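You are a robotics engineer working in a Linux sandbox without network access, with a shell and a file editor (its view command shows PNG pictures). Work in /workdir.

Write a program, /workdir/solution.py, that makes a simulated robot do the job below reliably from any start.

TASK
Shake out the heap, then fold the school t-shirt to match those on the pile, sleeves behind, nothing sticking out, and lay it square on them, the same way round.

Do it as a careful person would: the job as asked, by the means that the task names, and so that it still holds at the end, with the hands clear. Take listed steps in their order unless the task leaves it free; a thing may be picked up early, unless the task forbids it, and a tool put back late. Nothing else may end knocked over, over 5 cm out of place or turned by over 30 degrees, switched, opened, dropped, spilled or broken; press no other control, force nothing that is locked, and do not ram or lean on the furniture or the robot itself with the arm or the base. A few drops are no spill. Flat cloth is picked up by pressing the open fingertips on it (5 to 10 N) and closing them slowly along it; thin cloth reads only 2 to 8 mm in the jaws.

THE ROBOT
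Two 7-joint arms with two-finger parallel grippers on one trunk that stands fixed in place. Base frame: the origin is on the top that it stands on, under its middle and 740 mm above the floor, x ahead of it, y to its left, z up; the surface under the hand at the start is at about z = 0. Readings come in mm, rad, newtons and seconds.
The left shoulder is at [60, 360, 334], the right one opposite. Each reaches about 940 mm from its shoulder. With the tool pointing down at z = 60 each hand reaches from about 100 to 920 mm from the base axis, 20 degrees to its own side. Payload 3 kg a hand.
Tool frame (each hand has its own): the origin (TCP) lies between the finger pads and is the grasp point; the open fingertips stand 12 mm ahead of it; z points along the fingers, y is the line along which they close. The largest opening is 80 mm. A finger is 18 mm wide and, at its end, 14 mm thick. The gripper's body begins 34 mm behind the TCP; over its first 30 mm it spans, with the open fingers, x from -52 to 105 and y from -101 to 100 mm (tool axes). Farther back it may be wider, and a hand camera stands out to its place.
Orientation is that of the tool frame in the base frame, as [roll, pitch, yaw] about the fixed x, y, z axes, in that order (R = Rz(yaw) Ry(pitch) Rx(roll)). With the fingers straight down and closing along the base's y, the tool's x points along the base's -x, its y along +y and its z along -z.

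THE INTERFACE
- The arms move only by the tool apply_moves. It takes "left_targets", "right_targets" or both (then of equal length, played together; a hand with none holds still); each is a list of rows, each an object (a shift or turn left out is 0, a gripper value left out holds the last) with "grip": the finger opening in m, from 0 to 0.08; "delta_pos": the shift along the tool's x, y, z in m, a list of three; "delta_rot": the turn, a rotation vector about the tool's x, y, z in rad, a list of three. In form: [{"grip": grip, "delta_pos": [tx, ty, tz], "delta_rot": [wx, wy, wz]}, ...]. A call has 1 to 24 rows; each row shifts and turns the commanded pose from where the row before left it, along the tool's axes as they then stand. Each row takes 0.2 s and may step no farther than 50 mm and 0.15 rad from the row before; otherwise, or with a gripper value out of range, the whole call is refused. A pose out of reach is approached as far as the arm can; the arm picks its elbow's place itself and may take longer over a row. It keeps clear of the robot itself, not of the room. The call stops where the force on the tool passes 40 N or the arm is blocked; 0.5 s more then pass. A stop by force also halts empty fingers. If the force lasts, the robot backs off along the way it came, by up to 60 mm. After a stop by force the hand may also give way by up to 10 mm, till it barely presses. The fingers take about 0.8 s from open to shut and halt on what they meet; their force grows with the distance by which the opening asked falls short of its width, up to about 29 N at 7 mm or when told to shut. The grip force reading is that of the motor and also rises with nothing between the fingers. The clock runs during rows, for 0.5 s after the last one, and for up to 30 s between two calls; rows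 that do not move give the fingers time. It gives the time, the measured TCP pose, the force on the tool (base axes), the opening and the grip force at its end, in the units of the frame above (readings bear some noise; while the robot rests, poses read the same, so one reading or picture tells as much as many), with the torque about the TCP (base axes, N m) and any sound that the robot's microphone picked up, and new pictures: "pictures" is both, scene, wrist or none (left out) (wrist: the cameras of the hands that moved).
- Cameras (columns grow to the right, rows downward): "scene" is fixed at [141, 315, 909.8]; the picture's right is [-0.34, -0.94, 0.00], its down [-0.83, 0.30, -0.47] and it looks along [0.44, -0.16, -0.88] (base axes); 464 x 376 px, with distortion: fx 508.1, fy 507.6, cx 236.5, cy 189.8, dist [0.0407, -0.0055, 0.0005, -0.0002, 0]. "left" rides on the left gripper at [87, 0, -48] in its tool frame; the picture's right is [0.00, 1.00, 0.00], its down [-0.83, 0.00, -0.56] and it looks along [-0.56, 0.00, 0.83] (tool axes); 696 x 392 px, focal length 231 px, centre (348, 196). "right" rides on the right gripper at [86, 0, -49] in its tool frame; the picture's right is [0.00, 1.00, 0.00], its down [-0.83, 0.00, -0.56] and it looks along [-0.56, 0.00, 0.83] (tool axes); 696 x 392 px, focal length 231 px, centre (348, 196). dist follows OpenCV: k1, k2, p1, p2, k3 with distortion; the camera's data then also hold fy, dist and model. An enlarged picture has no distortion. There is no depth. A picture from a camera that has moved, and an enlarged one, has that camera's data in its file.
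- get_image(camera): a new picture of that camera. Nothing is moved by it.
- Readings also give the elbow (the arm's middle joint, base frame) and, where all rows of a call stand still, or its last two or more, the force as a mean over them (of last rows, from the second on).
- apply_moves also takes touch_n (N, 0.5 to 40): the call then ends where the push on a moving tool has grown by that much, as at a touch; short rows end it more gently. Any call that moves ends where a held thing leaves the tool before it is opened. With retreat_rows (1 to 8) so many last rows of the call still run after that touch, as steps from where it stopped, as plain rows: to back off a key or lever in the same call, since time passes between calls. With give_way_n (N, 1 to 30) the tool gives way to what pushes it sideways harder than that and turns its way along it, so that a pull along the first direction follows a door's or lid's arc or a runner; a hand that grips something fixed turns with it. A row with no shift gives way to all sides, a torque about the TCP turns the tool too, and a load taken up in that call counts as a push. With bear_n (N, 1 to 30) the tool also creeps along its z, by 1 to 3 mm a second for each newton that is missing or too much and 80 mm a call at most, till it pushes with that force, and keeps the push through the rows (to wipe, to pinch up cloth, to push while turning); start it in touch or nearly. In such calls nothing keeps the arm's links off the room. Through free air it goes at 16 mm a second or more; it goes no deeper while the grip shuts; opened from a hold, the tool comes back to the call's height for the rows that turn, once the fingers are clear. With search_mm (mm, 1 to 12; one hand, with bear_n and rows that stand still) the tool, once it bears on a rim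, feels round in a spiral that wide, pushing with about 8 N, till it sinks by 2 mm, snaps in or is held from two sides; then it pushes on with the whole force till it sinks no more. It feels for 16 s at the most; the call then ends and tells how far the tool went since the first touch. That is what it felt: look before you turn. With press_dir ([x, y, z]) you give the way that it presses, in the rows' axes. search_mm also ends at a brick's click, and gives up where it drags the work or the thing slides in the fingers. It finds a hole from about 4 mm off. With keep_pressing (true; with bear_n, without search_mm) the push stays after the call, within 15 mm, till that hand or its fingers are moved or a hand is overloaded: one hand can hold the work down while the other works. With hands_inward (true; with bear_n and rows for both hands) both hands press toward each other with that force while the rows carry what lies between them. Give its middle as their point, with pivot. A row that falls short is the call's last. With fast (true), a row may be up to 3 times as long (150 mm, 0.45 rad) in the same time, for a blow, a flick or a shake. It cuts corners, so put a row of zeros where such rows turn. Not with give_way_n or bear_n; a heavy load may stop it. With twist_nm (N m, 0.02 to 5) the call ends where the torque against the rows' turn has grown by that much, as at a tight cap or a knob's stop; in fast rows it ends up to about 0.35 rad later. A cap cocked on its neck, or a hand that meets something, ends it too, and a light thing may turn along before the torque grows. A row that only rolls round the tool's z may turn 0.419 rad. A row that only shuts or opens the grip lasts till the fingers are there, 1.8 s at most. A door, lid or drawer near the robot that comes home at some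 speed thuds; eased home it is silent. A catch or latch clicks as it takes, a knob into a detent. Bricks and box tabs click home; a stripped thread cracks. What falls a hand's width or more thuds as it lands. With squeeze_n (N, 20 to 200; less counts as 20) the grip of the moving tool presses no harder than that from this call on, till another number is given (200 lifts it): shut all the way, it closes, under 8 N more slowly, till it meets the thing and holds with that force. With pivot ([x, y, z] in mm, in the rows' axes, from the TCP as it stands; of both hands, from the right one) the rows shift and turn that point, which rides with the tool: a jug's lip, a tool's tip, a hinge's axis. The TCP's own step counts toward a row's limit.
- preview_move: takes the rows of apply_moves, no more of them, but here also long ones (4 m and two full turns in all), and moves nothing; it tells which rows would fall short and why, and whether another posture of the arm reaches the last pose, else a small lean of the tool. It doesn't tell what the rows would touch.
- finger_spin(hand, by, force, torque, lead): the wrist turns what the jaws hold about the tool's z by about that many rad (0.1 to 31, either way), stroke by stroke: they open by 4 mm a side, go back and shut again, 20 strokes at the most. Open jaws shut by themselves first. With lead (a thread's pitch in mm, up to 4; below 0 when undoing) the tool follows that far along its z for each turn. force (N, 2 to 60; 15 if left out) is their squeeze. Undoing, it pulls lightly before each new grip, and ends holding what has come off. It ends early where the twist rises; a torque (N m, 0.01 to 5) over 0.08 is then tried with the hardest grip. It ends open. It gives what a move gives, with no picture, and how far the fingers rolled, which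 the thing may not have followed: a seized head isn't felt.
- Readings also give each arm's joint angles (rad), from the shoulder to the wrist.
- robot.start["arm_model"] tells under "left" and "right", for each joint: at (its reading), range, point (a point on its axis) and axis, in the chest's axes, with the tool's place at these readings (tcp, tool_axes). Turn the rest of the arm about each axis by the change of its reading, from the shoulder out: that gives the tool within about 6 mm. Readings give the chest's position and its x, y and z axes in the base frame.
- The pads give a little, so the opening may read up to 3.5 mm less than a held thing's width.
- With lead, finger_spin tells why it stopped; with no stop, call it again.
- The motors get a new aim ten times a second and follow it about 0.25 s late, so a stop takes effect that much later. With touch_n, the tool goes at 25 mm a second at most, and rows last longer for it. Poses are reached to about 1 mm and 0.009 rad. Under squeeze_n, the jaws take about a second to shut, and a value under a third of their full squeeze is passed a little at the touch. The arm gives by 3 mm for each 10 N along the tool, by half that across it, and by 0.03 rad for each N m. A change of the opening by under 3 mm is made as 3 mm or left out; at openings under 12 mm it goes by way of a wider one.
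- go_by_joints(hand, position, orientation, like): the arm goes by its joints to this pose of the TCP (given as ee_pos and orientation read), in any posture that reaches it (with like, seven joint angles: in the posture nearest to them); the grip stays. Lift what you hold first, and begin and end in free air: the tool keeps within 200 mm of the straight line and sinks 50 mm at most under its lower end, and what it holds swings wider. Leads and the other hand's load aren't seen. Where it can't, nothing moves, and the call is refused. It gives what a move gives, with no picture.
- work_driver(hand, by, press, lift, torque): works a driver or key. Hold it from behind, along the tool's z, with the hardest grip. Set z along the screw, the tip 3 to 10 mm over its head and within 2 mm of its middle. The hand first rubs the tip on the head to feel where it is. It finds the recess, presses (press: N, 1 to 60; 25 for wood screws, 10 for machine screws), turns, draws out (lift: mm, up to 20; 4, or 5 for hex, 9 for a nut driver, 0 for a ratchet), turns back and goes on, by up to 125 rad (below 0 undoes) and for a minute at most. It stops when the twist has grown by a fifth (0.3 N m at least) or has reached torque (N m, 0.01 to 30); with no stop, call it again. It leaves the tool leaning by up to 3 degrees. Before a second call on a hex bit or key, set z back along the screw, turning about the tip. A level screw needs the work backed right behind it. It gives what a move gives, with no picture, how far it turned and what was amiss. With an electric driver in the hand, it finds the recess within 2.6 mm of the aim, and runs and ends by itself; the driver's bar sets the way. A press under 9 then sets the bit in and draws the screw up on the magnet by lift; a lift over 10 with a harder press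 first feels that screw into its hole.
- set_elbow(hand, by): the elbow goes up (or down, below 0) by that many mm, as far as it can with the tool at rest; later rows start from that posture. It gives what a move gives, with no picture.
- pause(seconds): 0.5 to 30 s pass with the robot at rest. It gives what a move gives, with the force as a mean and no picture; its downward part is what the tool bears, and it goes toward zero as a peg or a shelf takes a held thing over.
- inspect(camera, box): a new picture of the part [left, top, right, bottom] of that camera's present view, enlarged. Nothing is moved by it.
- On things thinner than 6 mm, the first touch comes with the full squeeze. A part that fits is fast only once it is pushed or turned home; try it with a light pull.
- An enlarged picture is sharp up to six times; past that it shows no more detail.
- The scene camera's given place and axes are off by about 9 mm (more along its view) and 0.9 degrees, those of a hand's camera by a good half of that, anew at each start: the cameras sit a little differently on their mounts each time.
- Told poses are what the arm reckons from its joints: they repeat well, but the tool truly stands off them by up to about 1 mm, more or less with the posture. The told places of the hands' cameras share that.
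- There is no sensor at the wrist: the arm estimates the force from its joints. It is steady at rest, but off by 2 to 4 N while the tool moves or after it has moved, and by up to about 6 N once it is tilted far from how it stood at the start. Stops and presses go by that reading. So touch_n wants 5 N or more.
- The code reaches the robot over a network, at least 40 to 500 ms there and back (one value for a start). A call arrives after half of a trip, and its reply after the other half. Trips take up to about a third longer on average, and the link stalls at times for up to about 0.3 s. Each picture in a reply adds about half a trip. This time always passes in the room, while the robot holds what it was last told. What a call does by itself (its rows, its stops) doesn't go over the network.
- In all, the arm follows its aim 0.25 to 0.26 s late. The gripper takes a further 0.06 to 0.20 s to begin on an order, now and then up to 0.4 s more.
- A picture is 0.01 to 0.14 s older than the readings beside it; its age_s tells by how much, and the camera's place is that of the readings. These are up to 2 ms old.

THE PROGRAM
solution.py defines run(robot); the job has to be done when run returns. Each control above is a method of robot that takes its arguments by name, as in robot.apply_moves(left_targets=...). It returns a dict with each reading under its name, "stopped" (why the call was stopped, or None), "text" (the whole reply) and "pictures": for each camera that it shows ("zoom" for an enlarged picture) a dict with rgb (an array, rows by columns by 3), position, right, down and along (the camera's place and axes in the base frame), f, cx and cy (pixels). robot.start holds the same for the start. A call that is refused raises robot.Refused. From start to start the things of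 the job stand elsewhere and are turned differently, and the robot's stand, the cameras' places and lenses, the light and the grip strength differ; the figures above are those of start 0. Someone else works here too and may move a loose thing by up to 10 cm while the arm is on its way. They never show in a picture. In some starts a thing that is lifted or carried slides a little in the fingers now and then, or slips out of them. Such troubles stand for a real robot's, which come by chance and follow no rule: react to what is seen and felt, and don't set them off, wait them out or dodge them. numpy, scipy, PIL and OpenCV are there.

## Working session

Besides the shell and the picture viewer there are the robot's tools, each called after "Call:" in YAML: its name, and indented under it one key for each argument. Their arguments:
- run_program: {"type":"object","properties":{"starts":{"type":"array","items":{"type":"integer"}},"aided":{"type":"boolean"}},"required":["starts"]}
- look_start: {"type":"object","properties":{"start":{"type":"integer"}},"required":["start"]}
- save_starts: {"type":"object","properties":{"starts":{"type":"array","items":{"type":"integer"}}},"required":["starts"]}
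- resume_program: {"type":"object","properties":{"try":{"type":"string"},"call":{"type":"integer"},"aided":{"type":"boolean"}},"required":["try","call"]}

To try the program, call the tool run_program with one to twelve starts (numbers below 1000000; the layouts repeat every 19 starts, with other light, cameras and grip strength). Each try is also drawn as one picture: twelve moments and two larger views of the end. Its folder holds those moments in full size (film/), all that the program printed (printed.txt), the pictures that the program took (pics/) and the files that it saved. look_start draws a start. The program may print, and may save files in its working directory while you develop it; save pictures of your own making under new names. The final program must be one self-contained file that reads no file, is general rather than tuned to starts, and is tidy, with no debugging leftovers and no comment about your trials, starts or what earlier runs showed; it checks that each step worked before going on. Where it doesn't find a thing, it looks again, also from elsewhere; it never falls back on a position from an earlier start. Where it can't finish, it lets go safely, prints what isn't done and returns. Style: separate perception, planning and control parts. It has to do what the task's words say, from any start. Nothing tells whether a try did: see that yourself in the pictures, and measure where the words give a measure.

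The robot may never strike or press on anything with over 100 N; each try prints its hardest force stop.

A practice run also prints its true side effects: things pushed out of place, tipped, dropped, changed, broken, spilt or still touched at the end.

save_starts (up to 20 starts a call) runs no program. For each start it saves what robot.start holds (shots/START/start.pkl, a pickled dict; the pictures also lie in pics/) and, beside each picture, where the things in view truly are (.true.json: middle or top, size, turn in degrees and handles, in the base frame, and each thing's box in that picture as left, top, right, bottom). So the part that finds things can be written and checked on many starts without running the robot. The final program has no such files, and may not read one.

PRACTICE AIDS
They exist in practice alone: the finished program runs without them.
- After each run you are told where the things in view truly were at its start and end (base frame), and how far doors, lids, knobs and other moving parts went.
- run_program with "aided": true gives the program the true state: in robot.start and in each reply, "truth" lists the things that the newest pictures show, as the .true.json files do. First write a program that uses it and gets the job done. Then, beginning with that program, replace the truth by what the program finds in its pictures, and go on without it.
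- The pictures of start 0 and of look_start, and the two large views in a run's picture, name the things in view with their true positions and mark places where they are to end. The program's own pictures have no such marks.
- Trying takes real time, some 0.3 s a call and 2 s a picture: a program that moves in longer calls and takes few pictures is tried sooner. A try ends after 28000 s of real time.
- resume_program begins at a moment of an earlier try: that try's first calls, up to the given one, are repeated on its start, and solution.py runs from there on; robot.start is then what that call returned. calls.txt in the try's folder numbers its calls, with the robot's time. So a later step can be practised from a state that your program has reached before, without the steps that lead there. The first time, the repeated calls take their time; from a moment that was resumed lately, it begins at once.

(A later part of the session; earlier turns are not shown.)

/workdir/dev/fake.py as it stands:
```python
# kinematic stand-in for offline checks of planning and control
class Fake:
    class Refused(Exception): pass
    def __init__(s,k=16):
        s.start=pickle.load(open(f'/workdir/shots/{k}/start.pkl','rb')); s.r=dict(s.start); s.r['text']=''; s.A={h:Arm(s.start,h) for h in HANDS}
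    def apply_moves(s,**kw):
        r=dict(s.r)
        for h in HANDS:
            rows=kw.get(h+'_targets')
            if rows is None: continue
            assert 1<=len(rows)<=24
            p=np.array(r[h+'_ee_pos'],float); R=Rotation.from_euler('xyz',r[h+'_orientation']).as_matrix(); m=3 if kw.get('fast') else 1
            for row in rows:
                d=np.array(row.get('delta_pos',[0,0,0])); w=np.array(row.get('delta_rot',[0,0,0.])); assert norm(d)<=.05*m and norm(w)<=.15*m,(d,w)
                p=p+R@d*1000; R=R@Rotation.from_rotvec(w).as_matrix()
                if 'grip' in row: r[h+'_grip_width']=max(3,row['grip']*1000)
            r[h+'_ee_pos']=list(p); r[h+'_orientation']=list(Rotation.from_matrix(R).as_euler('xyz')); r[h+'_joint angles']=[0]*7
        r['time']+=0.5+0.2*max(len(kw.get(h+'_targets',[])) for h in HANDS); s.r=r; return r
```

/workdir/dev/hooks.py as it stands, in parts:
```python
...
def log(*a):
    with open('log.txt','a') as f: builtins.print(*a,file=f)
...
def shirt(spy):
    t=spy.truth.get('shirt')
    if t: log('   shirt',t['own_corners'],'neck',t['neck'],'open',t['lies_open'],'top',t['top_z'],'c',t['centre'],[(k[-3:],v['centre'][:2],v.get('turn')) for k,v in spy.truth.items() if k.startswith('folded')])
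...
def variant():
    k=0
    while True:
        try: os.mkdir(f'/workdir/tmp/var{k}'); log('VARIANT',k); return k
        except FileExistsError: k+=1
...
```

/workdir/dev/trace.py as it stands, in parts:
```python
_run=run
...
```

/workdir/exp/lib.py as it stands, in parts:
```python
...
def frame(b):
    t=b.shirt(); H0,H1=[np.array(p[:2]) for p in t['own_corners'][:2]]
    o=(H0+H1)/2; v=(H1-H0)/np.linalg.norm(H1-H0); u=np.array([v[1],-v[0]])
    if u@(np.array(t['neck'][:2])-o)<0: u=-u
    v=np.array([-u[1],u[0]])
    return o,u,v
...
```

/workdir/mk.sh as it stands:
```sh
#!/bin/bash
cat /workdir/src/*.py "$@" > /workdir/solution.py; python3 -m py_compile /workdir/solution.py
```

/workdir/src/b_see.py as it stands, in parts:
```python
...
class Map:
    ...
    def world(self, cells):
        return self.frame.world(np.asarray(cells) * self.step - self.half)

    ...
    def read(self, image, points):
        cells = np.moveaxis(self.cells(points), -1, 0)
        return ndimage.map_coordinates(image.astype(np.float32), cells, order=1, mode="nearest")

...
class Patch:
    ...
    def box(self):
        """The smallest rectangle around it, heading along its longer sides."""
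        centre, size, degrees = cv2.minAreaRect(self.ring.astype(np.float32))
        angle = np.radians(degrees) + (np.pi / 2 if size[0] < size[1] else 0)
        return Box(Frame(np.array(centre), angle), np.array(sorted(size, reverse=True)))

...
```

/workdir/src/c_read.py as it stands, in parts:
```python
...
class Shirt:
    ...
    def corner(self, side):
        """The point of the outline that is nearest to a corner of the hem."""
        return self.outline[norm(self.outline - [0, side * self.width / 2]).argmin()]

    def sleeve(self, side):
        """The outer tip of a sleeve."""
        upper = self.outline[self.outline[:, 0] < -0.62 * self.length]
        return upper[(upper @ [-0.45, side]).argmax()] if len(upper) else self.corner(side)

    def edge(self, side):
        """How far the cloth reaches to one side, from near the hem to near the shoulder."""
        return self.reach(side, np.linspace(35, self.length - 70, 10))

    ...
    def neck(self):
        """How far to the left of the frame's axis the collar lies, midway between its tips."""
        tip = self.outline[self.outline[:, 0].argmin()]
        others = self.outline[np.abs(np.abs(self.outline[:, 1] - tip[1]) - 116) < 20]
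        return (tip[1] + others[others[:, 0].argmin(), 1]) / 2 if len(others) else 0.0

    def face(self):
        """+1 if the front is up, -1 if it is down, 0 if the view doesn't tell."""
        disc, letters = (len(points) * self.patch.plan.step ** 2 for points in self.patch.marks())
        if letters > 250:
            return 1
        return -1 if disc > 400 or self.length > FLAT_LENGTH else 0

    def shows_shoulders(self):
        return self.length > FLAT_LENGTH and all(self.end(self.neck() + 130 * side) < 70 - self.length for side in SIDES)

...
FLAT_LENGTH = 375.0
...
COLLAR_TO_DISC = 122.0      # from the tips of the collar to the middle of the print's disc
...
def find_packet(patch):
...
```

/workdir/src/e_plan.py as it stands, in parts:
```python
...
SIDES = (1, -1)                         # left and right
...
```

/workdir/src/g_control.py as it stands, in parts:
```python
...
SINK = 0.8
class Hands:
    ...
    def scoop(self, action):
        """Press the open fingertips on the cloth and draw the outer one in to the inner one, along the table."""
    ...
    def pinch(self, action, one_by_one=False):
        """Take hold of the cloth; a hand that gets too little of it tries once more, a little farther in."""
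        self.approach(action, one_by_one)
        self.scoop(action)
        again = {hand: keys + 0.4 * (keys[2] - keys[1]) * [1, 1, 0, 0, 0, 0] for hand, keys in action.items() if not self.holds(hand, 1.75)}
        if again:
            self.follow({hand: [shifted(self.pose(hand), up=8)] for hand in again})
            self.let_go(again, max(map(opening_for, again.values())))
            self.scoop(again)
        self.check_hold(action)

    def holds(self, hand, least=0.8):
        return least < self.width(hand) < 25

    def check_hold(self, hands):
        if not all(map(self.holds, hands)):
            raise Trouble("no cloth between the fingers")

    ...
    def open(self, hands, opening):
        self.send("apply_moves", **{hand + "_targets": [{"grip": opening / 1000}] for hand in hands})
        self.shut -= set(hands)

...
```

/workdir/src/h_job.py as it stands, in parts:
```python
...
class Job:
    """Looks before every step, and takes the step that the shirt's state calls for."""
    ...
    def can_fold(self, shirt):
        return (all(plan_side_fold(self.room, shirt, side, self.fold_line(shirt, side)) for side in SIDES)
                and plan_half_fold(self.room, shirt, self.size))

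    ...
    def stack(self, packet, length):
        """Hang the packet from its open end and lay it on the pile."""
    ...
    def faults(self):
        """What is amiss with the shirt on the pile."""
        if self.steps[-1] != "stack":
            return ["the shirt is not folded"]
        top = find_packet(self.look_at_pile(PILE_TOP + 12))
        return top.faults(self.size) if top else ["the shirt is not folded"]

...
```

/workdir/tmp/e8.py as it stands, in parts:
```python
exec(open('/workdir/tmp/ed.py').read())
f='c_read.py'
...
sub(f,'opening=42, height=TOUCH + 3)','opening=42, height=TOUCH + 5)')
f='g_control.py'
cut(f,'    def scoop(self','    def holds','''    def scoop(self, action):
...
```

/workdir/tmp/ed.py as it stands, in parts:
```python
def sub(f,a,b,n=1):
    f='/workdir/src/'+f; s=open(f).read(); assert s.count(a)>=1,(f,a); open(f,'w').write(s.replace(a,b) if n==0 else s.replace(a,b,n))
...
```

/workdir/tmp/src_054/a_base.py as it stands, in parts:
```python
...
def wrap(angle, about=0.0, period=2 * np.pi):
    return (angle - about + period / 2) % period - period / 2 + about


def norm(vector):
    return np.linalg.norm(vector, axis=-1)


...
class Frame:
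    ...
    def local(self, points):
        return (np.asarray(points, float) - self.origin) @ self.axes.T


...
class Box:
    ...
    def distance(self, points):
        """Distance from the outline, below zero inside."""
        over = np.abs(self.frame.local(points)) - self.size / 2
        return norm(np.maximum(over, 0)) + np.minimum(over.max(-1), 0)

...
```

```bash
cd /workdir; cat src/h_job.py
```

```text
# ------------------------------------------------------------------- the job

TIME_ALLOWED = 520.0    # seconds after which nothing is begun anew
SOFT_EDGE = 10.0        # a folded shirt is this much larger than it looks from above


class Job:
    """Looks before every step, and takes the step that the shirt's state calls for."""

    def __init__(self, robot):
        self.room = Room({hand: Arm(robot.start, hand) for hand in HANDS})
        self.hands = Hands(robot, self.room)
        self.where = None       # the middle of the shirt, as last seen or laid
        self.place = None       # where the hem is to lie for folding
        self.size = None        # length and width of the shirts on the pile
        self.folding = None     # the shirt, while it is being folded
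        self.on_pile = False    # whether the shirt may lie on the pile
        self.steps, self.mishaps = [], 0
        self.dice = np.random.default_rng(0)

    def time_left(self):
        return self.hands.reading["time"] < TIME_ALLOWED

    def survey(self):
        """Find the table, the pile and the heap."""
        room, pictures = self.room, []
        for azimuth in (-0.35, 0.45):
            self.hands.travel({hand: arm.at(azimuth * np.sign(arm.shoulder[1]), 360, 540, 0.5)
                               for hand, arm in room.arms.items()}, dict.fromkeys(HANDS, 80))
            pictures += [self.hands.picture(hand) for hand in HANDS]
        table = find_table(pictures)
        if table is None:
            raise Trouble("the table is not to be seen")
        plan = Map(Frame(np.zeros(2), 0.0), 1000, 3)
        views = [find_patches(picture, plan, 40, lambda points: table.distance(points) < 350) for picture in pictures]
        piles = [box for box in map(find_pile, views) if box]
        if not piles:
            raise Trouble("the pile is not to be seen")
        room.pile = min(piles, key=lambda box: box.size.prod())
        heaps = [p for view in views for p in view if p.whole and room.pile.distance(p.centre) > 60 and p.area > 15000]
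        if not heaps:
            raise Trouble("the heap is not to be seen")
        heap = min(heaps, key=lambda patch: max(table.distance(patch.centre), 0) + patch.area / 1000)
        self.where = heap.centre
        square = unit(table.frame.angle + np.arange(4) * np.pi / 2)
        known = table.frame.local(np.concatenate([table.corners(), heap.centre + 100 * square, *(foot + 75 * square for foot in room.feet())]))
        room.table = Box.between(table.frame, known.min(0), known.max(0))

    def view(self, point, height):
        """Look down on a point; gives the hand that looks, and its picture."""
        hand, key = plan_look(self.room, point, height, self.eyes())
        self.hands.travel({hand: key}, dict.fromkeys(HANDS, 80))
        return hand, self.hands.picture(hand)

    def eyes(self):
        """The hands, first the one on the pile's side, whose camera does the measuring."""
        return sorted(HANDS, key=lambda hand: self.room.arms[hand].radius(self.room.pile.frame.origin))

    def calibrate(self):
        """Find out how the measuring camera sits, by looking at the print on the pile from several sides."""
        hand, point, sightings = self.eyes()[0], self.room.pile.frame.origin, []
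        for key in plan_sightings(self.room, hand, point):
            with contextlib.suppress(Trouble):
                self.hands.travel({hand: key})
                picture = self.hands.picture(hand)
                for patch in find_patches(picture, Map(Frame(point, 0.0), 200), PILE_TOP)[:1]:
                    disc = patch.marks()[0]
                    if len(disc) > 1200:
                        sightings.append((picture, disc.mean(0)))
        if len(sightings) > 2:
            self.hands.mounts[hand] = fit_mount(sightings)

    def look_at_pile(self, z):
        """A close top view of the pile and of whatever touches it."""
        point = self.room.pile.frame.origin
        for attempt in range(3):
            hand, picture = self.view(point, 440 + 50 * attempt)
            patches = find_patches(picture, Map(Frame(point, 0.0), 450, 2), z)
            if patches:
                patch = min(patches, key=lambda patch: norm(patch.centre - point))
                close = self.hands.close_up(hand, picture, patch.ring, z, 80)
                patches = find_patches(close, Map(Frame(patch.centre, 0.0), 300), z)
            if patches:
                return min(patches, key=lambda patch: norm(patch.centre - point))
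        raise Trouble("the pile is not to be seen")

    def measure_pile(self):
        """Find out exactly where the pile is now."""
        pile = find_packet(self.look_at_pile(PILE_TOP - 5))
        if pile is None:
            raise Trouble("the pile is covered")
        moved = norm(pile.box.frame.origin - self.room.pile.frame.origin) > 25
        self.room.pile, self.size = pile.box, pile.box.size + SOFT_EDGE
        if moved or self.place is None:
            self.place = folding_place(self.room, self.size)

    def look(self, z=6.0):
        """A close top view of the shirt."""
        room = self.room

        def allowed(points):
            return ~hidden_by(room.pile, picture, points, z) & (room.table.distance(points) < 120)

        for attempt in range(5):
            hand, picture = self.view(self.where, 440 + 30 * attempt)
            pile = find_pile(find_patches(picture, Map(room.pile.frame, 330, 2), PILE_TOP - 5))
            if pile and attempt == 0 and hand == self.eyes()[0] and norm(pile.frame.origin - room.pile.frame.origin) > 35:
                self.measure_pile()
                continue
            patches = find_patches(picture, Map(Frame(self.where, 0.0), 900, 3), z, allowed)
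            if not patches:
                self.where = SWEET_SPOT + 150 * unit(attempt * 2.1)
                continue
            off, self.where = norm(patches[0].centre - self.where), patches[0].centre
            if off < 110 and patches[0].whole or attempt > 2:
                close = self.hands.close_up(hand, picture, patches[0].ring, z)
                patches = find_patches(close, Map(Frame(self.where, 0.0), 380), z, allowed)
                if patches:
                    return patches[0]
        raise Trouble("the shirt is not to be seen")

    @contextlib.contextmanager
    def guarded(self):
        """If a step goes wrong, say so and let go, ready to look again."""
        try:
            yield
        except Trouble as trouble:
            print("Looking again:", trouble)
            self.mishaps += 1
            self.hands.set_down()

    # Opening the shirt out

    def ends_to_take(self, patch):
        """Grips at the outermost points of the cloth; the more shakes have failed, the more by chance."""
        points = np.r_[patch.ring[find_tips(patch)], patch.ring[::40]]
        merit = norm(points - patch.centre) + self.dice.uniform(0, min(40 * self.steps.count("shake"), 150), len(points))
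        return [(edge_grip(point, inward(patch, point)), -1) for point in points[np.argsort(-merit)][:12]]

    def shake_out(self, choices):
        """Lift the shirt by one point, shake it out and trail it down on the table.

        Each choice is a grip and the side on which it is to end; the first in reach is taken.
        """
        plan = first_plan(plan_trail(self.room, grip, toward) for grip, toward in choices)
        if plan is None:
            raise Trouble("the shirt lies out of reach")
        (hand, keys), = plan[1].items()
        self.steps.append("shake")
        self.hands.pinch(plan[1])
        self.hands.carry({hand: keys[3:5]})
        self.hands.shake([hand], [0, 0, -110], 3)
        self.hands.carry({hand: keys[5:6]})
        self.hands.carry({hand: keys[6:7]})
        self.where = (keys[5, :2] + keys[6, :2]) / 2
        self.hands.let_go([hand])

    def put_down(self, ways, step=45.0):
        """Carry the cloth to where it is to lie, let go and stroke its edge down."""
        self.hands.carry(part(ways, 0, -2), step)
        self.hands.open(HANDS, 30)
        try:
            self.hands.follow(part(ways, -2), 25)
        except Trouble:
            self.hands.let_go(HANDS)

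    def lay(self, ways, frame):
        self.hands.carry(part(ways, -6, -5))
        self.where = frame.world([-180, 0])
        self.put_down(part(ways, -5))

    def spread(self, action, frame, drop):
        """Hang the shirt from two points, pull it taut and lay it out."""
        self.hands.pinch(action)
        self.hands.carry(part(action, 3, 7))
        width = self.hands.stretch(570) - 28
        self.lay(plan_lay(self.room, self.hands.poses(), frame, width, drop), frame)

    def lay_flat(self, action, frame):
        """Hang the shirt from its hem or its shoulders and lay it out."""
        self.hands.pinch(action)
        self.hands.carry(part(action, 3, 7))
        self.lay(action, frame)

    def open_out(self, patch, shirt):
        """Take the best step that brings the shirt nearer to lying flat and face down."""
        room, neck = self.room, find_neck(patch)
        face = chest_face(patch, neck) if neck else shirt.face() if shirt else 0

        def by_points(points, orders, angle, drop):
            pairs = ([edge_grip(point, inward(patch, point), depth) for point in points] for depth in (26, 52))
            return first_plan(plan_spread(room, [pair[::order] for order in orders], angle, drop) for pair in pairs)

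        sleeves, ends = find_sleeves(patch), farthest_pair(patch)
        if shirt:
            sleeves = shirt.hem.world([shirt.sleeve(side) for side in SIDES])
        choices = [("shoulders", neck, lambda: plan_by_shoulders(room, neck, face, self.place, patch), self.lay_flat),
                   ("hem", shirt, lambda: plan_by_hem(room, shirt, face, self.place), self.lay_flat),
                   ("sleeves", sleeves is not None, lambda: by_points(sleeves, (face,) if shirt and face else SIDES, np.pi, DROP_SLEEVES), self.spread),
                   ("ends", not shirt and norm(ends[0] - ends[1]) > 435 and self.steps[-1:] != ["ends"],
                    lambda: by_points(ends, SIDES, 0.0, DROP_ENDS), self.spread)]
        for name, suits, planner, step in sorted(choices, key=lambda choice: not (face > 0 and choice[0] == "hem")):
            if suits and self.steps and self.steps[-2:] != [name] * 2 and (plan := planner()):
                self.steps.append(name)
                return step(*plan[1:])
        crosswise = [(edge_grip(point, inward(patch, point)), -side * face) for point, side in zip(sleeves, SIDES)] if shirt and face else []
        return self.shake_out(crosswise + self.ends_to_take(patch))

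    # Folding

    def turn_over(self, plan):
        """Take the cloth and carry it over a fold."""
        if plan is None:
            self.folding = None
            raise Trouble("no room for the fold")
        self.hands.pinch(plan[1])
        self.put_down(part(plan[1], 3))

    def fold_line(self, shirt, side):
        """How far from the shirt's axis a side is to be folded; the second fold makes up for the first."""
        half, other = self.size[1] / 2 - 3, shirt.edge(-side)
        if other.max() < half + 40:
            half += np.clip((half - np.median(other)) / 2, -8, 8)
        return half

    def can_fold(self, shirt):
        return (all(plan_side_fold(self.room, shirt, side, self.fold_line(shirt, side)) for side in SIDES)
                and plan_half_fold(self.room, shirt, self.size))

    def fold(self, patch):
        """Make the next fold: a side onto the back or, after both, the collar end onto the hem."""
        half, seen = self.size[1] / 2, Shirt(patch, self.folding.hem, self.folding.width)
        packet = find_packet(patch)
        if packet:
            return self.stack(packet, self.folding.length)
        open_sides = [side for side in SIDES if np.median(seen.edge(side)) > half + 35]
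        fit = seen.length > FLAT_LENGTH and self.steps[-7:] != ["fold"] * 7
        shirt = realign(patch, seen, open_sides) if fit else seen
        if not fit or any(np.abs(shirt.edge(side) - half).max() > 30 for side in SIDES if side not in open_sides):
            self.folding = None
            return self.open_out(patch, find_shirt(patch))
        self.folding = shirt
        self.steps.append("fold")
        if not open_sides:
            self.where = shirt.hem.world([-130, 0])
            return self.turn_over(plan_half_fold(self.room, shirt, self.size))
        side = max(open_sides, key=lambda side: shirt.edge(side).max())
        return self.turn_over(plan_side_fold(self.room, shirt, side, self.fold_line(shirt, side)))

    # Laying it on the pile

    def stack(self, packet, length):
        """Hang the packet from its open end and lay it on the pile."""
        self.measure_pile()
        plan = first_plan(plan_lift(replace(self.room, table=self.room.table.grown(more)), packet.box, packet.upper_length(), length)
                          for more in (0, 10))
        if plan is None:
            self.folding = None
            raise Trouble("no way to lift the shirt onto the pile")
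        _, action, drop = plan
        self.hands.pinch(action, one_by_one=True)
        self.hands.carry(part(action, 3), 32)
        ways = plan_lay_on_pile(self.room, self.hands.poses(), packet.box.size[0], drop)
        way = first_plan(way for way in ways if self.hands.could_follow(part(way, 0, -2), 36))
        if way is None:
            self.hands.carry({hand: [*keys[5:2:-1], shifted(keys[2], up=10)] for hand, keys in action.items()}, 30)
            raise Trouble("the arms can't reach down onto the pile")
        self.on_pile = True
        self.hands.carry(part(way, 0, 1), 20)
        self.hands.send("pause", seconds=1.0)
        way = first_plan(way for way in [way] + ways if self.hands.could_follow(part(way, 1, -2), 24)) or way
        self.steps.append("stack")
        self.put_down(part(way, 1), 24)

    def faults(self):
        """What is amiss with the shirt on the pile."""
        if self.steps[-1] != "stack":
            return ["the shirt is not folded"]
        top = find_packet(self.look_at_pile(PILE_TOP + 12))
        return top.faults(self.size) if top else ["the shirt is not folded"]

    def take_off(self):
        """Lift a shirt that has come to lie badly off the pile, to begin anew."""
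        pile = self.room.pile.frame
        self.folding = None
        spots = np.roll([(55, 60), (55, -60), (0, 0), (-55, 40), (-55, -40)], -self.mishaps, 0)
        self.shake_out([(Grip(pile.world(spot), pile.angle + np.pi, leeway=1.5, height=PILE_TOP + TOUCH + 12), -1) for spot in spots])
        self.on_pile = False
        self.measure_pile()

    def step(self):
        """Look at the shirt on the table and take one step."""
        patch = self.look(10 if self.folding else 6)
        shirt = None if self.folding else find_shirt(patch)
        lays = self.steps.count("hem") + self.steps.count("shoulders")
        if lays and shirt and shirt.face() < 0 and shirt.is_flat(6 * lays) and self.steps[-1] == "shoulders" and self.can_fold(shirt):
            self.folding = shirt
            self.steps.append("flat")
        if self.folding:
            self.fold(patch)
        else:
            self.open_out(patch, shirt)

    def work(self):
        self.survey()
        self.calibrate()
        self.measure_pile()
        while self.mishaps < 15 and (self.time_left() or self.folding):
            with self.guarded():
                if not self.on_pile:
                    self.step()
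                    continue
                faults = self.faults()
                if not (faults and self.time_left()):
                    return faults
                print("Beginning anew:", ", ".join(faults))
                self.take_off()
        return ["the shirt is not folded and on the pile"]


def run(robot):
    job = Job(robot)
    try:
        faults = job.work()
    except Trouble as trouble:
        faults = [str(trouble)]
    with contextlib.suppress(Trouble):
        job.hands.set_down()
        job.hands.travel({})
    print("Not done: " + ", ".join(faults) if faults else "Done: the shirt lies folded on the pile.")
```

```bash
cd /workdir; cat src/c_read.py; cat tmp/dry.py; cat tmp/t4.py; cat tmp/fin.py
```

```text
def farthest_pair(patch):
    ring = patch.ring[::2]
    spans = norm(ring[:, None] - ring)
    return ring[list(np.unravel_index(spans.argmax(), spans.shape))]


def find_sleeves(patch):
    """The sleeve tips of a shirt that lies in a triangle, or None.

    Of the triangle's sides, only the one along the shoulders bulges outward.
    """
    ring = patch.ring
    tips = find_tips(patch)
    if len(tips) < 3 or not 55000 < patch.area < 108000:
        return None
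    corners = max(itertools.combinations(tips, 3), key=lambda three: cv2.contourArea(ring[list(three)].astype(np.float32)))
    sides = []
    for first, last in zip(corners, np.roll(corners, -1)):
        stretch = np.roll(ring, -first, 0)[:(last - first) % len(ring)]
        bulge = -Frame(ring[first], heading(ring[last] - ring[first])).local(stretch)[:, 1].mean()
        sides.append((bulge, norm(ring[last] - ring[first]), ring[[first, last]]))
    bulge, length, ends = max(sides, key=lambda side: side[0])
    return ends if bulge > 25 and length > 370 and min(side[1] for side in sides) > 250 else None


HALF_NECK = np.array([(12, 0), (11, 20), (6, 35), (2, 45), (1, 54), (7, 62), (12, 70), (17, 80), (26, 100), (35, 120), (44, 140)], float)
NECKLINE = np.r_[HALF_NECK[:0:-1] * [1, -1], HALF_NECK]


def find_neck(patch):
    """A frame between the tips of the collar that points down the body, if collar and shoulders lie out; else None."""
    def misfit(values):
        sloped = NECKLINE + 0.1 * np.tanh(values[3]) * np.maximum(np.abs(NECKLINE[:, 1:]) - 54, 0) * [1, 0]
        return np.r_[patch.depth(Frame(values[:2], values[2]).world(sloped)), values[3]]

    if patch.area < 75000:
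        return None
    before, after = (np.roll(patch.ring, int(way * 58 / RING_STEP), 0)[::4] for way in (1, -1))
    guesses = np.c_[(before + after) / 2, heading(after - before) + np.pi / 2, np.zeros(len(before))]
    guesses = sorted(guesses, key=lambda guess: np.abs(misfit(guess)[2:-3]).mean())[:8]
    fit = min((optimize.least_squares(misfit, guess, loss="soft_l1", f_scale=2, x_scale=[1, 1, 0.01, 0.1], max_nfev=20)
               for guess in guesses), key=lambda fit: fit.cost)
    fine = np.abs(fit.fun[4:-5]).mean() < 3.7 and fit.fun[2:-3].min() > -8.5 and np.abs(fit.fun).max() < 26
    return Frame(fit.x[:2], wrap(fit.x[2])) if fine else None


def chest_face(patch, neck):
    """+1 if the print shows on the chest below this neck, else -1."""
    marks = neck.local(np.concatenate(patch.marks()))
    return 1 if (np.abs(marks - [140, 0]).max(-1) < 85).sum() * patch.plan.step ** 2 > 80 else -1


FLAT_WIDTH, FULL_LENGTH = 314.0, 428.0
HALF_SHIRT = np.array([(0, 0), (0, 157), (-255, 157), (-262, 205), (-310, 230), (-385, 160), (-428, 62), (-418, 0)], float)
FLAT_SHIRT = np.concatenate([np.linspace(a, b, 50) * [1, side] for side in (1, -1) for a, b in zip(HALF_SHIRT, HALF_SHIRT[1:])])


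@dataclass
class Shirt:
    """A shirt seen from its hem: the frame lies in the middle of the hem and points away from the collar.

    Without a patch it is a shirt as it would lie flat there, to plan ahead with.
    """
    patch: Patch
    hem: Frame
    width: float

    def __post_init__(self):
        self.outline = self.hem.local(self.patch.ring) if self.patch else FLAT_SHIRT
        self.length = -self.outline[:, 0].min()

    def reach(self, side, back):
        """How far the cloth reaches to one side (+1 is left), at these distances from the hem."""
        near = np.abs(self.outline[:, 0] + np.asarray(back, float)[..., None]) < 4
        return np.where(near, side * self.outline[:, 1], 0).max(-1)

    def corner(self, side):
        """The point of the outline that is nearest to a corner of the hem."""
        return self.outline[norm(self.outline - [0, side * self.width / 2]).argmin()]

    def sleeve(self, side):
        """The outer tip of a sleeve."""
        upper = self.outline[self.outline[:, 0] < -0.62 * self.length]
        return upper[(upper @ [-0.45, side]).argmax()] if len(upper) else self.corner(side)

    def edge(self, side):
        """How far the cloth reaches to one side, from near the hem to near the shoulder."""
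        return self.reach(side, np.linspace(35, self.length - 70, 10))

    def end(self, across):
        """Where the cloth ends toward the collar, so far to the left of the axis."""
        return self.outline[np.abs(self.outline[:, 1] - across) < 4, 0].min(initial=0.0)

    def neck(self):
        """How far to the left of the frame's axis the collar lies, midway between its tips."""
        tip = self.outline[self.outline[:, 0].argmin()]
        others = self.outline[np.abs(np.abs(self.outline[:, 1] - tip[1]) - 116) < 20]
        return (tip[1] + others[others[:, 0].argmin(), 1]) / 2 if len(others) else 0.0

    def face(self):
        """+1 if the front is up, -1 if it is down, 0 if the view doesn't tell."""
        disc, letters = (len(points) * self.patch.plan.step ** 2 for points in self.patch.marks())
        if letters > 250:
            return 1
        return -1 if disc > 400 or self.length > FLAT_LENGTH else 0

    def shows_shoulders(self):
        return self.length > FLAT_LENGTH and all(self.end(self.neck() + 130 * side) < 70 - self.length for side in SIDES)

    def is_flat(self, leniency):
        """Whether it lies at its full size, with both corners of the hem and both sleeves out."""
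        short = [416 - self.length, 298 - self.width, abs(self.neck()) - 16]
        for side in SIDES:
            short += [norm(self.corner(side) - [0, side * self.width / 2]) - 25, 168 - side * self.sleeve(side)[1]]
        return self.shows_shoulders() and max(short) < leniency


FLAT_LENGTH = 375.0


def fit_hem(patch, frame, width):
    """Fit the hem and the side seams next to it, from a first guess; gives the misfit and the shirt."""
    shape = np.array([(0, y) for y in np.linspace(-0.38, 0.38, 9)]
                     + [(-back, y) for back in np.linspace(40, 190, 6) for y in (-0.5, 0.5)])

    def misfit(values):
        return patch.depth(Frame(values[:2], values[2]).world(shape * [1, values[3]]))

    fit = optimize.least_squares(misfit, [*frame.origin, frame.angle, width], loss="soft_l1", f_scale=3,
                                 x_scale=[1, 1, 0.005, 1], max_nfev=30)
    return np.abs(fit.fun).mean(), Shirt(patch, Frame(fit.x[:2], wrap(fit.x[2])), fit.x[3])


def find_shirt(patch):
    """The shirt, if its hem lies out at full width, else None. In doubt the hem is the edge far from the robot."""
    fits = []
    for right, left in itertools.permutations(patch.ring[find_tips(patch)], 2):
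        frame = Frame((right + left) / 2, heading(left - right) - np.pi / 2)
        if 250 < norm(left - right) < 360 and frame.local(patch.centre)[0] < -110:
            fits.append(fit_hem(patch, frame, norm(left - right)))
    fits = [(misfit, shirt) for misfit, shirt in fits if misfit < 5 and 275 < shirt.width < 345]
    fits = [(misfit + abs(shirt.width - FLAT_WIDTH) / 10 - np.cos(shirt.hem.angle), shirt) for misfit, shirt in fits]
    return min(fits, key=lambda fit: fit[0])[1] if fits else None


def realign(patch, shirt, open_sides):
    """The shirt after a fold that may have shifted it.

    While a side is open, the axis runs from the hem's middle to the collar's; then between the two folded edges.
    """
    hem = shirt.hem
    for _ in range(2):
        view = Shirt(patch, hem, shirt.width)
        backs = np.linspace(35, 220 if open_sides else view.length - 60, 12)
        axis = np.mean([side * (view.reach(side, backs) - shirt.width / 2) for side in open_sides or SIDES], 0)
        slope, middle = stats.siegelslopes(axis, -backs)
        end = view.outline[(view.outline[:, 0] > -60) & (np.abs(view.outline[:, 1] - middle) < 60), 0]
        hem = Frame(hem.world([np.median(end) if len(end) else 0.0, middle]), hem.angle + np.arctan(slope))
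    view = Shirt(patch, hem, shirt.width)
    return Shirt(patch, Frame(hem.origin, hem.angle - view.neck() / view.length), shirt.width) if open_sides else view


COLLAR_TO_DISC = 122.0      # from the tips of the collar to the middle of the print's disc


@dataclass
class Packet:
    """A folded shirt that lies front up."""
    patch: Patch
    box: Box        # its body, heading toward the collar
    excess: float   # how far anything sticks out of that
    disc: np.ndarray

    def upper_length(self):
        """From the fold to the tips of the collar."""
        return self.box.size[0] / 2 + self.disc[0] + COLLAR_TO_DISC

    def faults(self, size):
        """What keeps it from matching folded shirts of this size."""
        checks = {"length": abs(self.box.size[0] - size[0]) < 19, "width": abs(self.box.size[1] - size[1]) < 20,
                  "something sticks out": self.excess < 13, "print off centre": abs(self.disc[1]) < 18,
                  "not square": self.patch.area > 0.88 * self.box.size.prod()}
        return [fault for fault, fine in checks.items() if not fine]


def find_packet(patch):
    box = printed_box(patch)
    if box is None or box.size.max() > 300:
        return None
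    frame = box.frame
    for _ in range(2):
        ring = frame.local(patch.ring)
        beside = [ring[(np.abs(ring[:, 0]) < 0.36 * box.size[0]) & (side * ring[:, 1] > 0)] for side in (1, -1)]
        slope = np.mean([np.polyfit(*edge.T, 1)[0] for edge in beside])
        frame = Frame(frame.origin, frame.angle + np.arctan(slope))
    ring = frame.local(patch.ring)
    high, low = ([sign * np.percentile(sign * ring[(np.abs(ring[:, 1 - k]) < 0.38 * box.size[1 - k]) & (sign * ring[:, k] > 0), k], 75)
                  for k in (0, 1)] for sign in (1, -1))
    body = Box.between(frame, low, high)
    return Packet(patch, body, body.distance(patch.ring).max(), body.frame.local(patch.marks()[0].mean(0)))
exec(open('/workdir/tmp/t4.py').read().split("if __name__")[0]); exec(open('/workdir/dev/fake.py').read())
def ap(s,**kw):
    r=_ap(s,**kw); r['stopped']=None; return r
_ap=Fake.apply_moves; Fake.apply_moves=ap
Fake.preview_move=lambda s,**k:{'text':''}
Fake.pause=lambda s,**k:s.r
import functools
PL={}
for n in sys.argv[1:]:
    n,_,pre=n.partition(':')
    p=getv(f'/workdir/runs/{n}.pkl'); k=int(n.split('start')[1].split('/')[0]); job=Job(Fake(k%19)); room=getroom(k); job.room.table,job.room.pile=room.table,room.pile
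    job.size=np.array([223,188.]); job.steps=list(p.d['steps']); job.place=PL.get(k) or PL.setdefault(k,folding_place(job.room,job.size)); job.look=lambda z=0:p; job.measure_pile=lambda:None; job.hands.straighten=lambda:None
    if pre: q=getv(f'/workdir/runs/{n[:-3]}{pre}.pkl'); job.folding=find_shirt(q)
    t=time.time(); n0=len(job.steps)
    try: job.step()
    except Trouble as e: print('TROUBLE',e)
    print(n,job.steps[n0-1:],'cpu %.1f sim %.0f'%(time.time()-t,job.hands.reading['time']),flush=True)
exec(open('/workdir/dev/vlib.py').read())
import re,sys
def getroom(k):
    room=roomof(getv(sorted(glob.glob(f'/workdir/runs/0*_start{k}/v01.pkl'))[-1]),k%19); table=room.table
    square = unit(table.frame.angle + np.arange(4) * np.pi / 2)
    known = table.frame.local(np.concatenate([table.corners(), *(foot + 75 * square for foot in room.feet())]))
    room.table = Box.between(table.frame, known.min(0), known.max(0)); return room
if __name__=='__main__':
  for k in map(int,sys.argv[1:]) if sys.argv[1:] else (0,2,3,4,5,6,7,8,9,10,12,13,14,15,16,17,18):
    try: room=getroom(k)
    except Exception as e: print(k,'noroom'); continue
    t=time.time(); size=np.array([222,188.])
    try: P=folding_place(room,size)
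    except Trouble as e: print(k,e); continue
    out=f"{k} rim {room.table.corners()[:,0].max():.0f} pile {room.pile.frame.origin} {room.pile.frame.angle:.2f} place {P.origin} {P.angle:.2f} free {room.free(P.world(FLAT_SHIRT)).min():.0f} t{time.time()-t:.1f}"
    S=Shirt(None,P,314)
    sf=[plan_side_fold(room,S,s,90) for s in SIDES]; hf=plan_half_fold(room,S,size); dp=plan_by_hem(room,S,-1,P)
    out+=f" folds {[x and round(x[0]) for x in sf+[hf,dp]]} drag {norm(hf[1]['left'][3,:2]-hf[1]['left'][2,:2]):.0f}"
    pk=Box(Frame(P.world([-140,0]),P.angle),size); L=plan_lift(room,pk,222,428)
    if L:
        ways=plan_lay_on_pile(room,{h:k[-1] for h,k in L[1].items()},222,L[2]); out+=f" ways {len(ways)}"
        if ways: out+=f" heel {room.pile.frame.local(ways[0]['left'][0,:2])[0]+111:.0f} "+str([np.round(room.arms[h].eased(ways[0][h][1])[4:],2).tolist() for h in HANDS])
    print(out.replace('array','').replace('np.float64',''),flush=True)
exec(open('/workdir/dev/vlib.py').read())
import sys
for pat in sys.argv[1:]:
  for f in sorted(glob.glob(f'/workdir/runs/{pat}/v*.pkl')):
    d=pickle.load(open(f,'rb'))
    if d['kind']!='look_at_pile' or d['steps'][-1:]!=['stack'] or 'shirt' not in d['truth']: continue
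    t=d['truth']; s=t['shirt']; P=t.get('folded school t-shirt top'); F=Frame(np.array(P['centre'][:2]),np.radians(P['yaw']+90))
    C=F.local(np.array(s['corners'])[:,:2]); sides=np.diff(C[[0,1,2]],axis=0); L=norm(sides); k=np.abs(sides[:,0]).argmax()
    print(f[14:-4],'size %.0f x %.0f'%(L[k],L[1-k]),'mid',C.mean(0).round(),'ang %.0f'%np.degrees(wrap(heading(sides[k]),0,np.pi)),'top',s['top_z'],'open',s['lies_open'],'neck',F.local(s['neck'][:2]).round(),s['neck'][2],'own',F.local(np.array(s['own_corners'])[:,:2]).round().tolist(),'pile err',F.local(d['room'][3]).round(),round(np.degrees(d['room'][4]-F.angle),1))
```

```bash
cd /workdir; ./mk.sh; timeout 400 python3 tmp/dry.py 054_start62/v06 054_start62/v08:v06 054_start62/v09:v06
```

```text
054_start62/v06 ['shoulders', 'flat', 'fold'] cpu 1.3 sim 12
054_start62/v08 ['fold', 'fold'] cpu 0.2 sim 12
054_start62/v09 ['fold', 'stack'] cpu 0.5 sim 24
```

```bash
cd /workdir; cat > tmp/e9.py <<'EOF'
exec(open('/workdir/tmp/ed.py').read())
sub('c_read.py','''    def is_flat(self, leniency):
        """Whether it lies at its full size, with both corners of the hem and both sleeves out."""
        short = [416 - self.length, 298 - self.width, abs(self.neck()) - 16]
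        for side in SIDES:
            short += [norm(self.corner(side) - [0, side * self.width / 2]) - 25, 168 - side * self.sleeve(side)[1]]
        return self.shows_shoulders() and max(short) < leniency
''','''    def shows_sides(self, leniency=0.0):
        """Whether neither side seam nor sleeve is tucked under."""
        return self.width > 298 - leniency and all(side * self.sleeve(side)[1] > 168 - leniency for side in SIDES)

    def is_flat(self, leniency):
        """Whether it lies straight and at its full size, with both corners of the hem out."""
        short = [416 - self.length, abs(self.neck()) - 16] + [norm(self.corner(side) - [0, side * self.width / 2]) - 25 for side in SIDES]
        return self.shows_shoulders() and self.shows_sides(leniency) and max(short) < leniency
''')
sub('c_read.py','''        return [fault for fault, fine in checks.items() if not fine]

''','''        return [fault for fault, fine in checks.items() if not fine]

    def faults_on(self, pile):
        """What keeps it from lying square on the pile, whose outline merges with its own."""
        disc = pile.frame.local(self.box.frame.world(self.disc))
        checks = {"over the pile's edge": pile.distance(self.patch.ring).max() < 25, "something sticks out": self.excess < 14,
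                  "off the pile's middle": abs(disc[0] + COLLAR_TO_DISC - pile.size[0] / 2) < 22 and abs(disc[1]) < 18,
                  "turned": abs(wrap(self.box.frame.angle - pile.frame.angle)) < 0.12}
        return [fault for fault, fine in checks.items() if not fine]

''')
sub('h_job.py','''        return top.faults(self.size) if top else''','''        return top.faults_on(self.room.pile) if top else''')
sub('h_job.py','''    def survey(self):''','''    def lays(self):
        """How often the shirt has been laid out flat since it was last shaken."""
        return sum(step in ("hem", "shoulders") for step in itertools.takewhile("shake".__ne__, self.steps[::-1]))

    def survey(self):''')
sub('h_job.py','''        for name, suits, planner, step in sorted(choices, key=lambda choice: not (face > 0 and choice[0] == "hem")):
            if suits and self.steps and self.steps[-2:] != [name] * 2 and (plan := planner()):''','''        hem_first = face > 0 or self.steps[-1:] == ["shoulders"] and shirt and not shirt.shows_sides()
        for name, suits, planner, step in sorted(choices, key=lambda choice: not (hem_first and choice[0] == "hem")):
            if suits and self.steps and self.steps[-2:] != [name] * 2 and self.lays() < 7 and (plan := planner()):''')
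sub('h_job.py','''        packet = find_packet(patch)
        if packet:
            return self.stack(packet, self.folding.length)
        open_sides = [side for side in SIDES if np.median(seen.edge(side)) > half + 35]
        fit = seen.length > FLAT_LENGTH and self.steps[-7:] != ["fold"] * 7
''','''        packet, stuck = find_packet(patch), self.steps[-7:] == ["fold"] * 7
        if packet and not stuck:
            self.steps.append("fold")
            return self.stack(packet, self.folding.length)
        open_sides = [side for side in SIDES if np.median(seen.edge(side)) > half + 35]
        fit = seen.length > FLAT_LENGTH and not stuck
''')
sub('h_job.py','''        lays = self.steps.count("hem") + self.steps.count("shoulders")
        if lays and shirt and shirt.face() < 0 and shirt.is_flat(6 * lays) and self.steps[-1] == "shoulders" and self.can_fold(shirt):''','''        if self.steps[-1:] == ["shoulders"] and shirt and shirt.face() < 0 and shirt.is_flat(min(5 * self.lays(), 20)) and self.can_fold(shirt):''')
sub('g_control.py','''            self.scoop(again)
        self.check_hold(action)''','''            self.scoop(again)
        self.check_hold(action, 1.5)''')
sub('g_control.py','''    def check_hold(self, hands):
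        if not all(map(self.holds, hands)):''','''    def check_hold(self, hands, least=0.8):
        if not all(self.holds(hand, least) for hand in hands):''')
EOF
python3 tmp/e9.py
cat > exp/e44.py <<'EOF'
class Stop(Exception): pass
def limited(hard):
    old=Job.step
    def f(self):
        if self.hands.reading['time']>hard: raise Stop()
        return old(self)
    Job.step=f
def main(spy):
    global TIME_ALLOWED, SINK
    TIME_ALLOWED=240; limited(360)
    v=variant(); SINK=(0.8,0.4)[v%2]
    log('VAR SINK',SINK)
    _run(spy)
EOF
./mk.sh; timeout 400 python3 tmp/dry.py 054_start62/v06 054_start62/v08:v06 054_start62/v09:v06 054_start59/v05; python3 tmp/t4.py 2 17; grep -h "apply \['bear_n'\]" runs/054*/log.txt | grep -o "w[0-9.]*" | tr -d w | sort -n | awk '{printf "%s ",$1}'
```

```text
054_start62/v06 ['shoulders', 'flat', 'fold'] cpu 1.6 sim 12
054_start62/v08 ['fold', 'fold'] cpu 0.2 sim 12
054_start62/v09 ['fold', 'fold', 'stack'] cpu 0.6 sim 24
054_start59/v05 ['shoulders', 'sleeves'] cpu 1.1 sim 21
2 rim 668 pile [ 313.4 -306.9] -0.23 place [571.7  97.3] 0.15 free 8 t20.1 folds [16, -8, 9, -4] drag 0 ways 27 heel 8 [[-0.17, -0.1], [0.82, 0.23]]
17 no room on the table to lay the shirt out
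                                                       0.0 0.0 0.0 0.0 0.0 0.0 0.6 1.4 2.0 2.0 2.1 2.1 2.2 2.3 2.3 2.3 2.3 2.3 2.3 2.3 2.3 2.4 2.4 2.4 2.4 2.4 2.4 2.4 2.4 2.4 2.5 2.5 2.5 2.5 2.6 2.6 2.6 2.6 2.6 2.6 2.6 2.6 2.6 2.7 2.7 2.7 2.7 2.7 2.7 2.7 2.7 2.7 2.7 2.7 2.7 2.7 2.7 2.7 2.7 2.7 2.7 2.7 2.7 2.8 2.9 2.9 2.9 2.9 2.9 2.9 2.9 2.9 2.9 2.9 2.9 2.9 3.0 3.0 3.0 3.0 3.0 3.0 3.0 3.0 3.1 3.1 3.1 3.1 3.1 3.2 3.2 3.2 3.3 3.3 3.4 3.4 3.4 3.4 3.4 3.4 3.5 3.5 3.5 3.5 3.6 3.6 3.6 3.6 3.6 3.6 3.6 3.6 3.6 3.6 3.6 3.6 3.7 3.8 3.8 3.8 3.8 3.8 3.9 3.9 4.0 4.0 4.0 4.0 4.0 4.0 4.0 4.0 4.0 4.0 4.0 4.1 4.2 4.2 4.2 4.2 4.2 4.3 4.3 4.3 4.5 4.5 4.7 4.9 5.1 5.2 6.3 7.2 7.6 7.7 8.1 8.6 8.8 8.9 9.3 9.9 11.9 12.9 18.2 22.8 30.6 30.9 41.4 41.6 41.7 41.7 41.7 41.7 41.7 41.7 41.7 41.7 41.7 41.7 41.7 41.7 41.7 41.7 41.7 41.7 41.7 41.7 41.7 41.7 41.7 41.7 41.8 41.8 41.8 41.8 41.8 41.8 41.8 41.8 41.8 41.8 41.8 41.8 41.9 41.9 41.9 42.0 42.0 42.0 42.0 42.0 42.0 42.0 42.1 42.1 42.1 42.1 42.1 42.1 42.1 42.1 42.1 42.1 42.1 42.1 42.1 42.1 42.1 42.1 42.1 42.1 42.1 42.2 42.2 42.2 42.2 42.4 48.3 52.8 52.8 52.8 52.9 52.9 52.9 53.0 53.0 53.0 53.3 53.8 54.1 56.8 56.8 56.8 57.1 57.1 57.1 58.7 58.7 59.0 59.0 59.0 59.0 59.1 59.1 61.9 61.9 61.9 61.9 62.1 62.1 63.0 63.0 64.8 65.2 77.5 77.9 79.5 79.5 79.9 79.9 
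```

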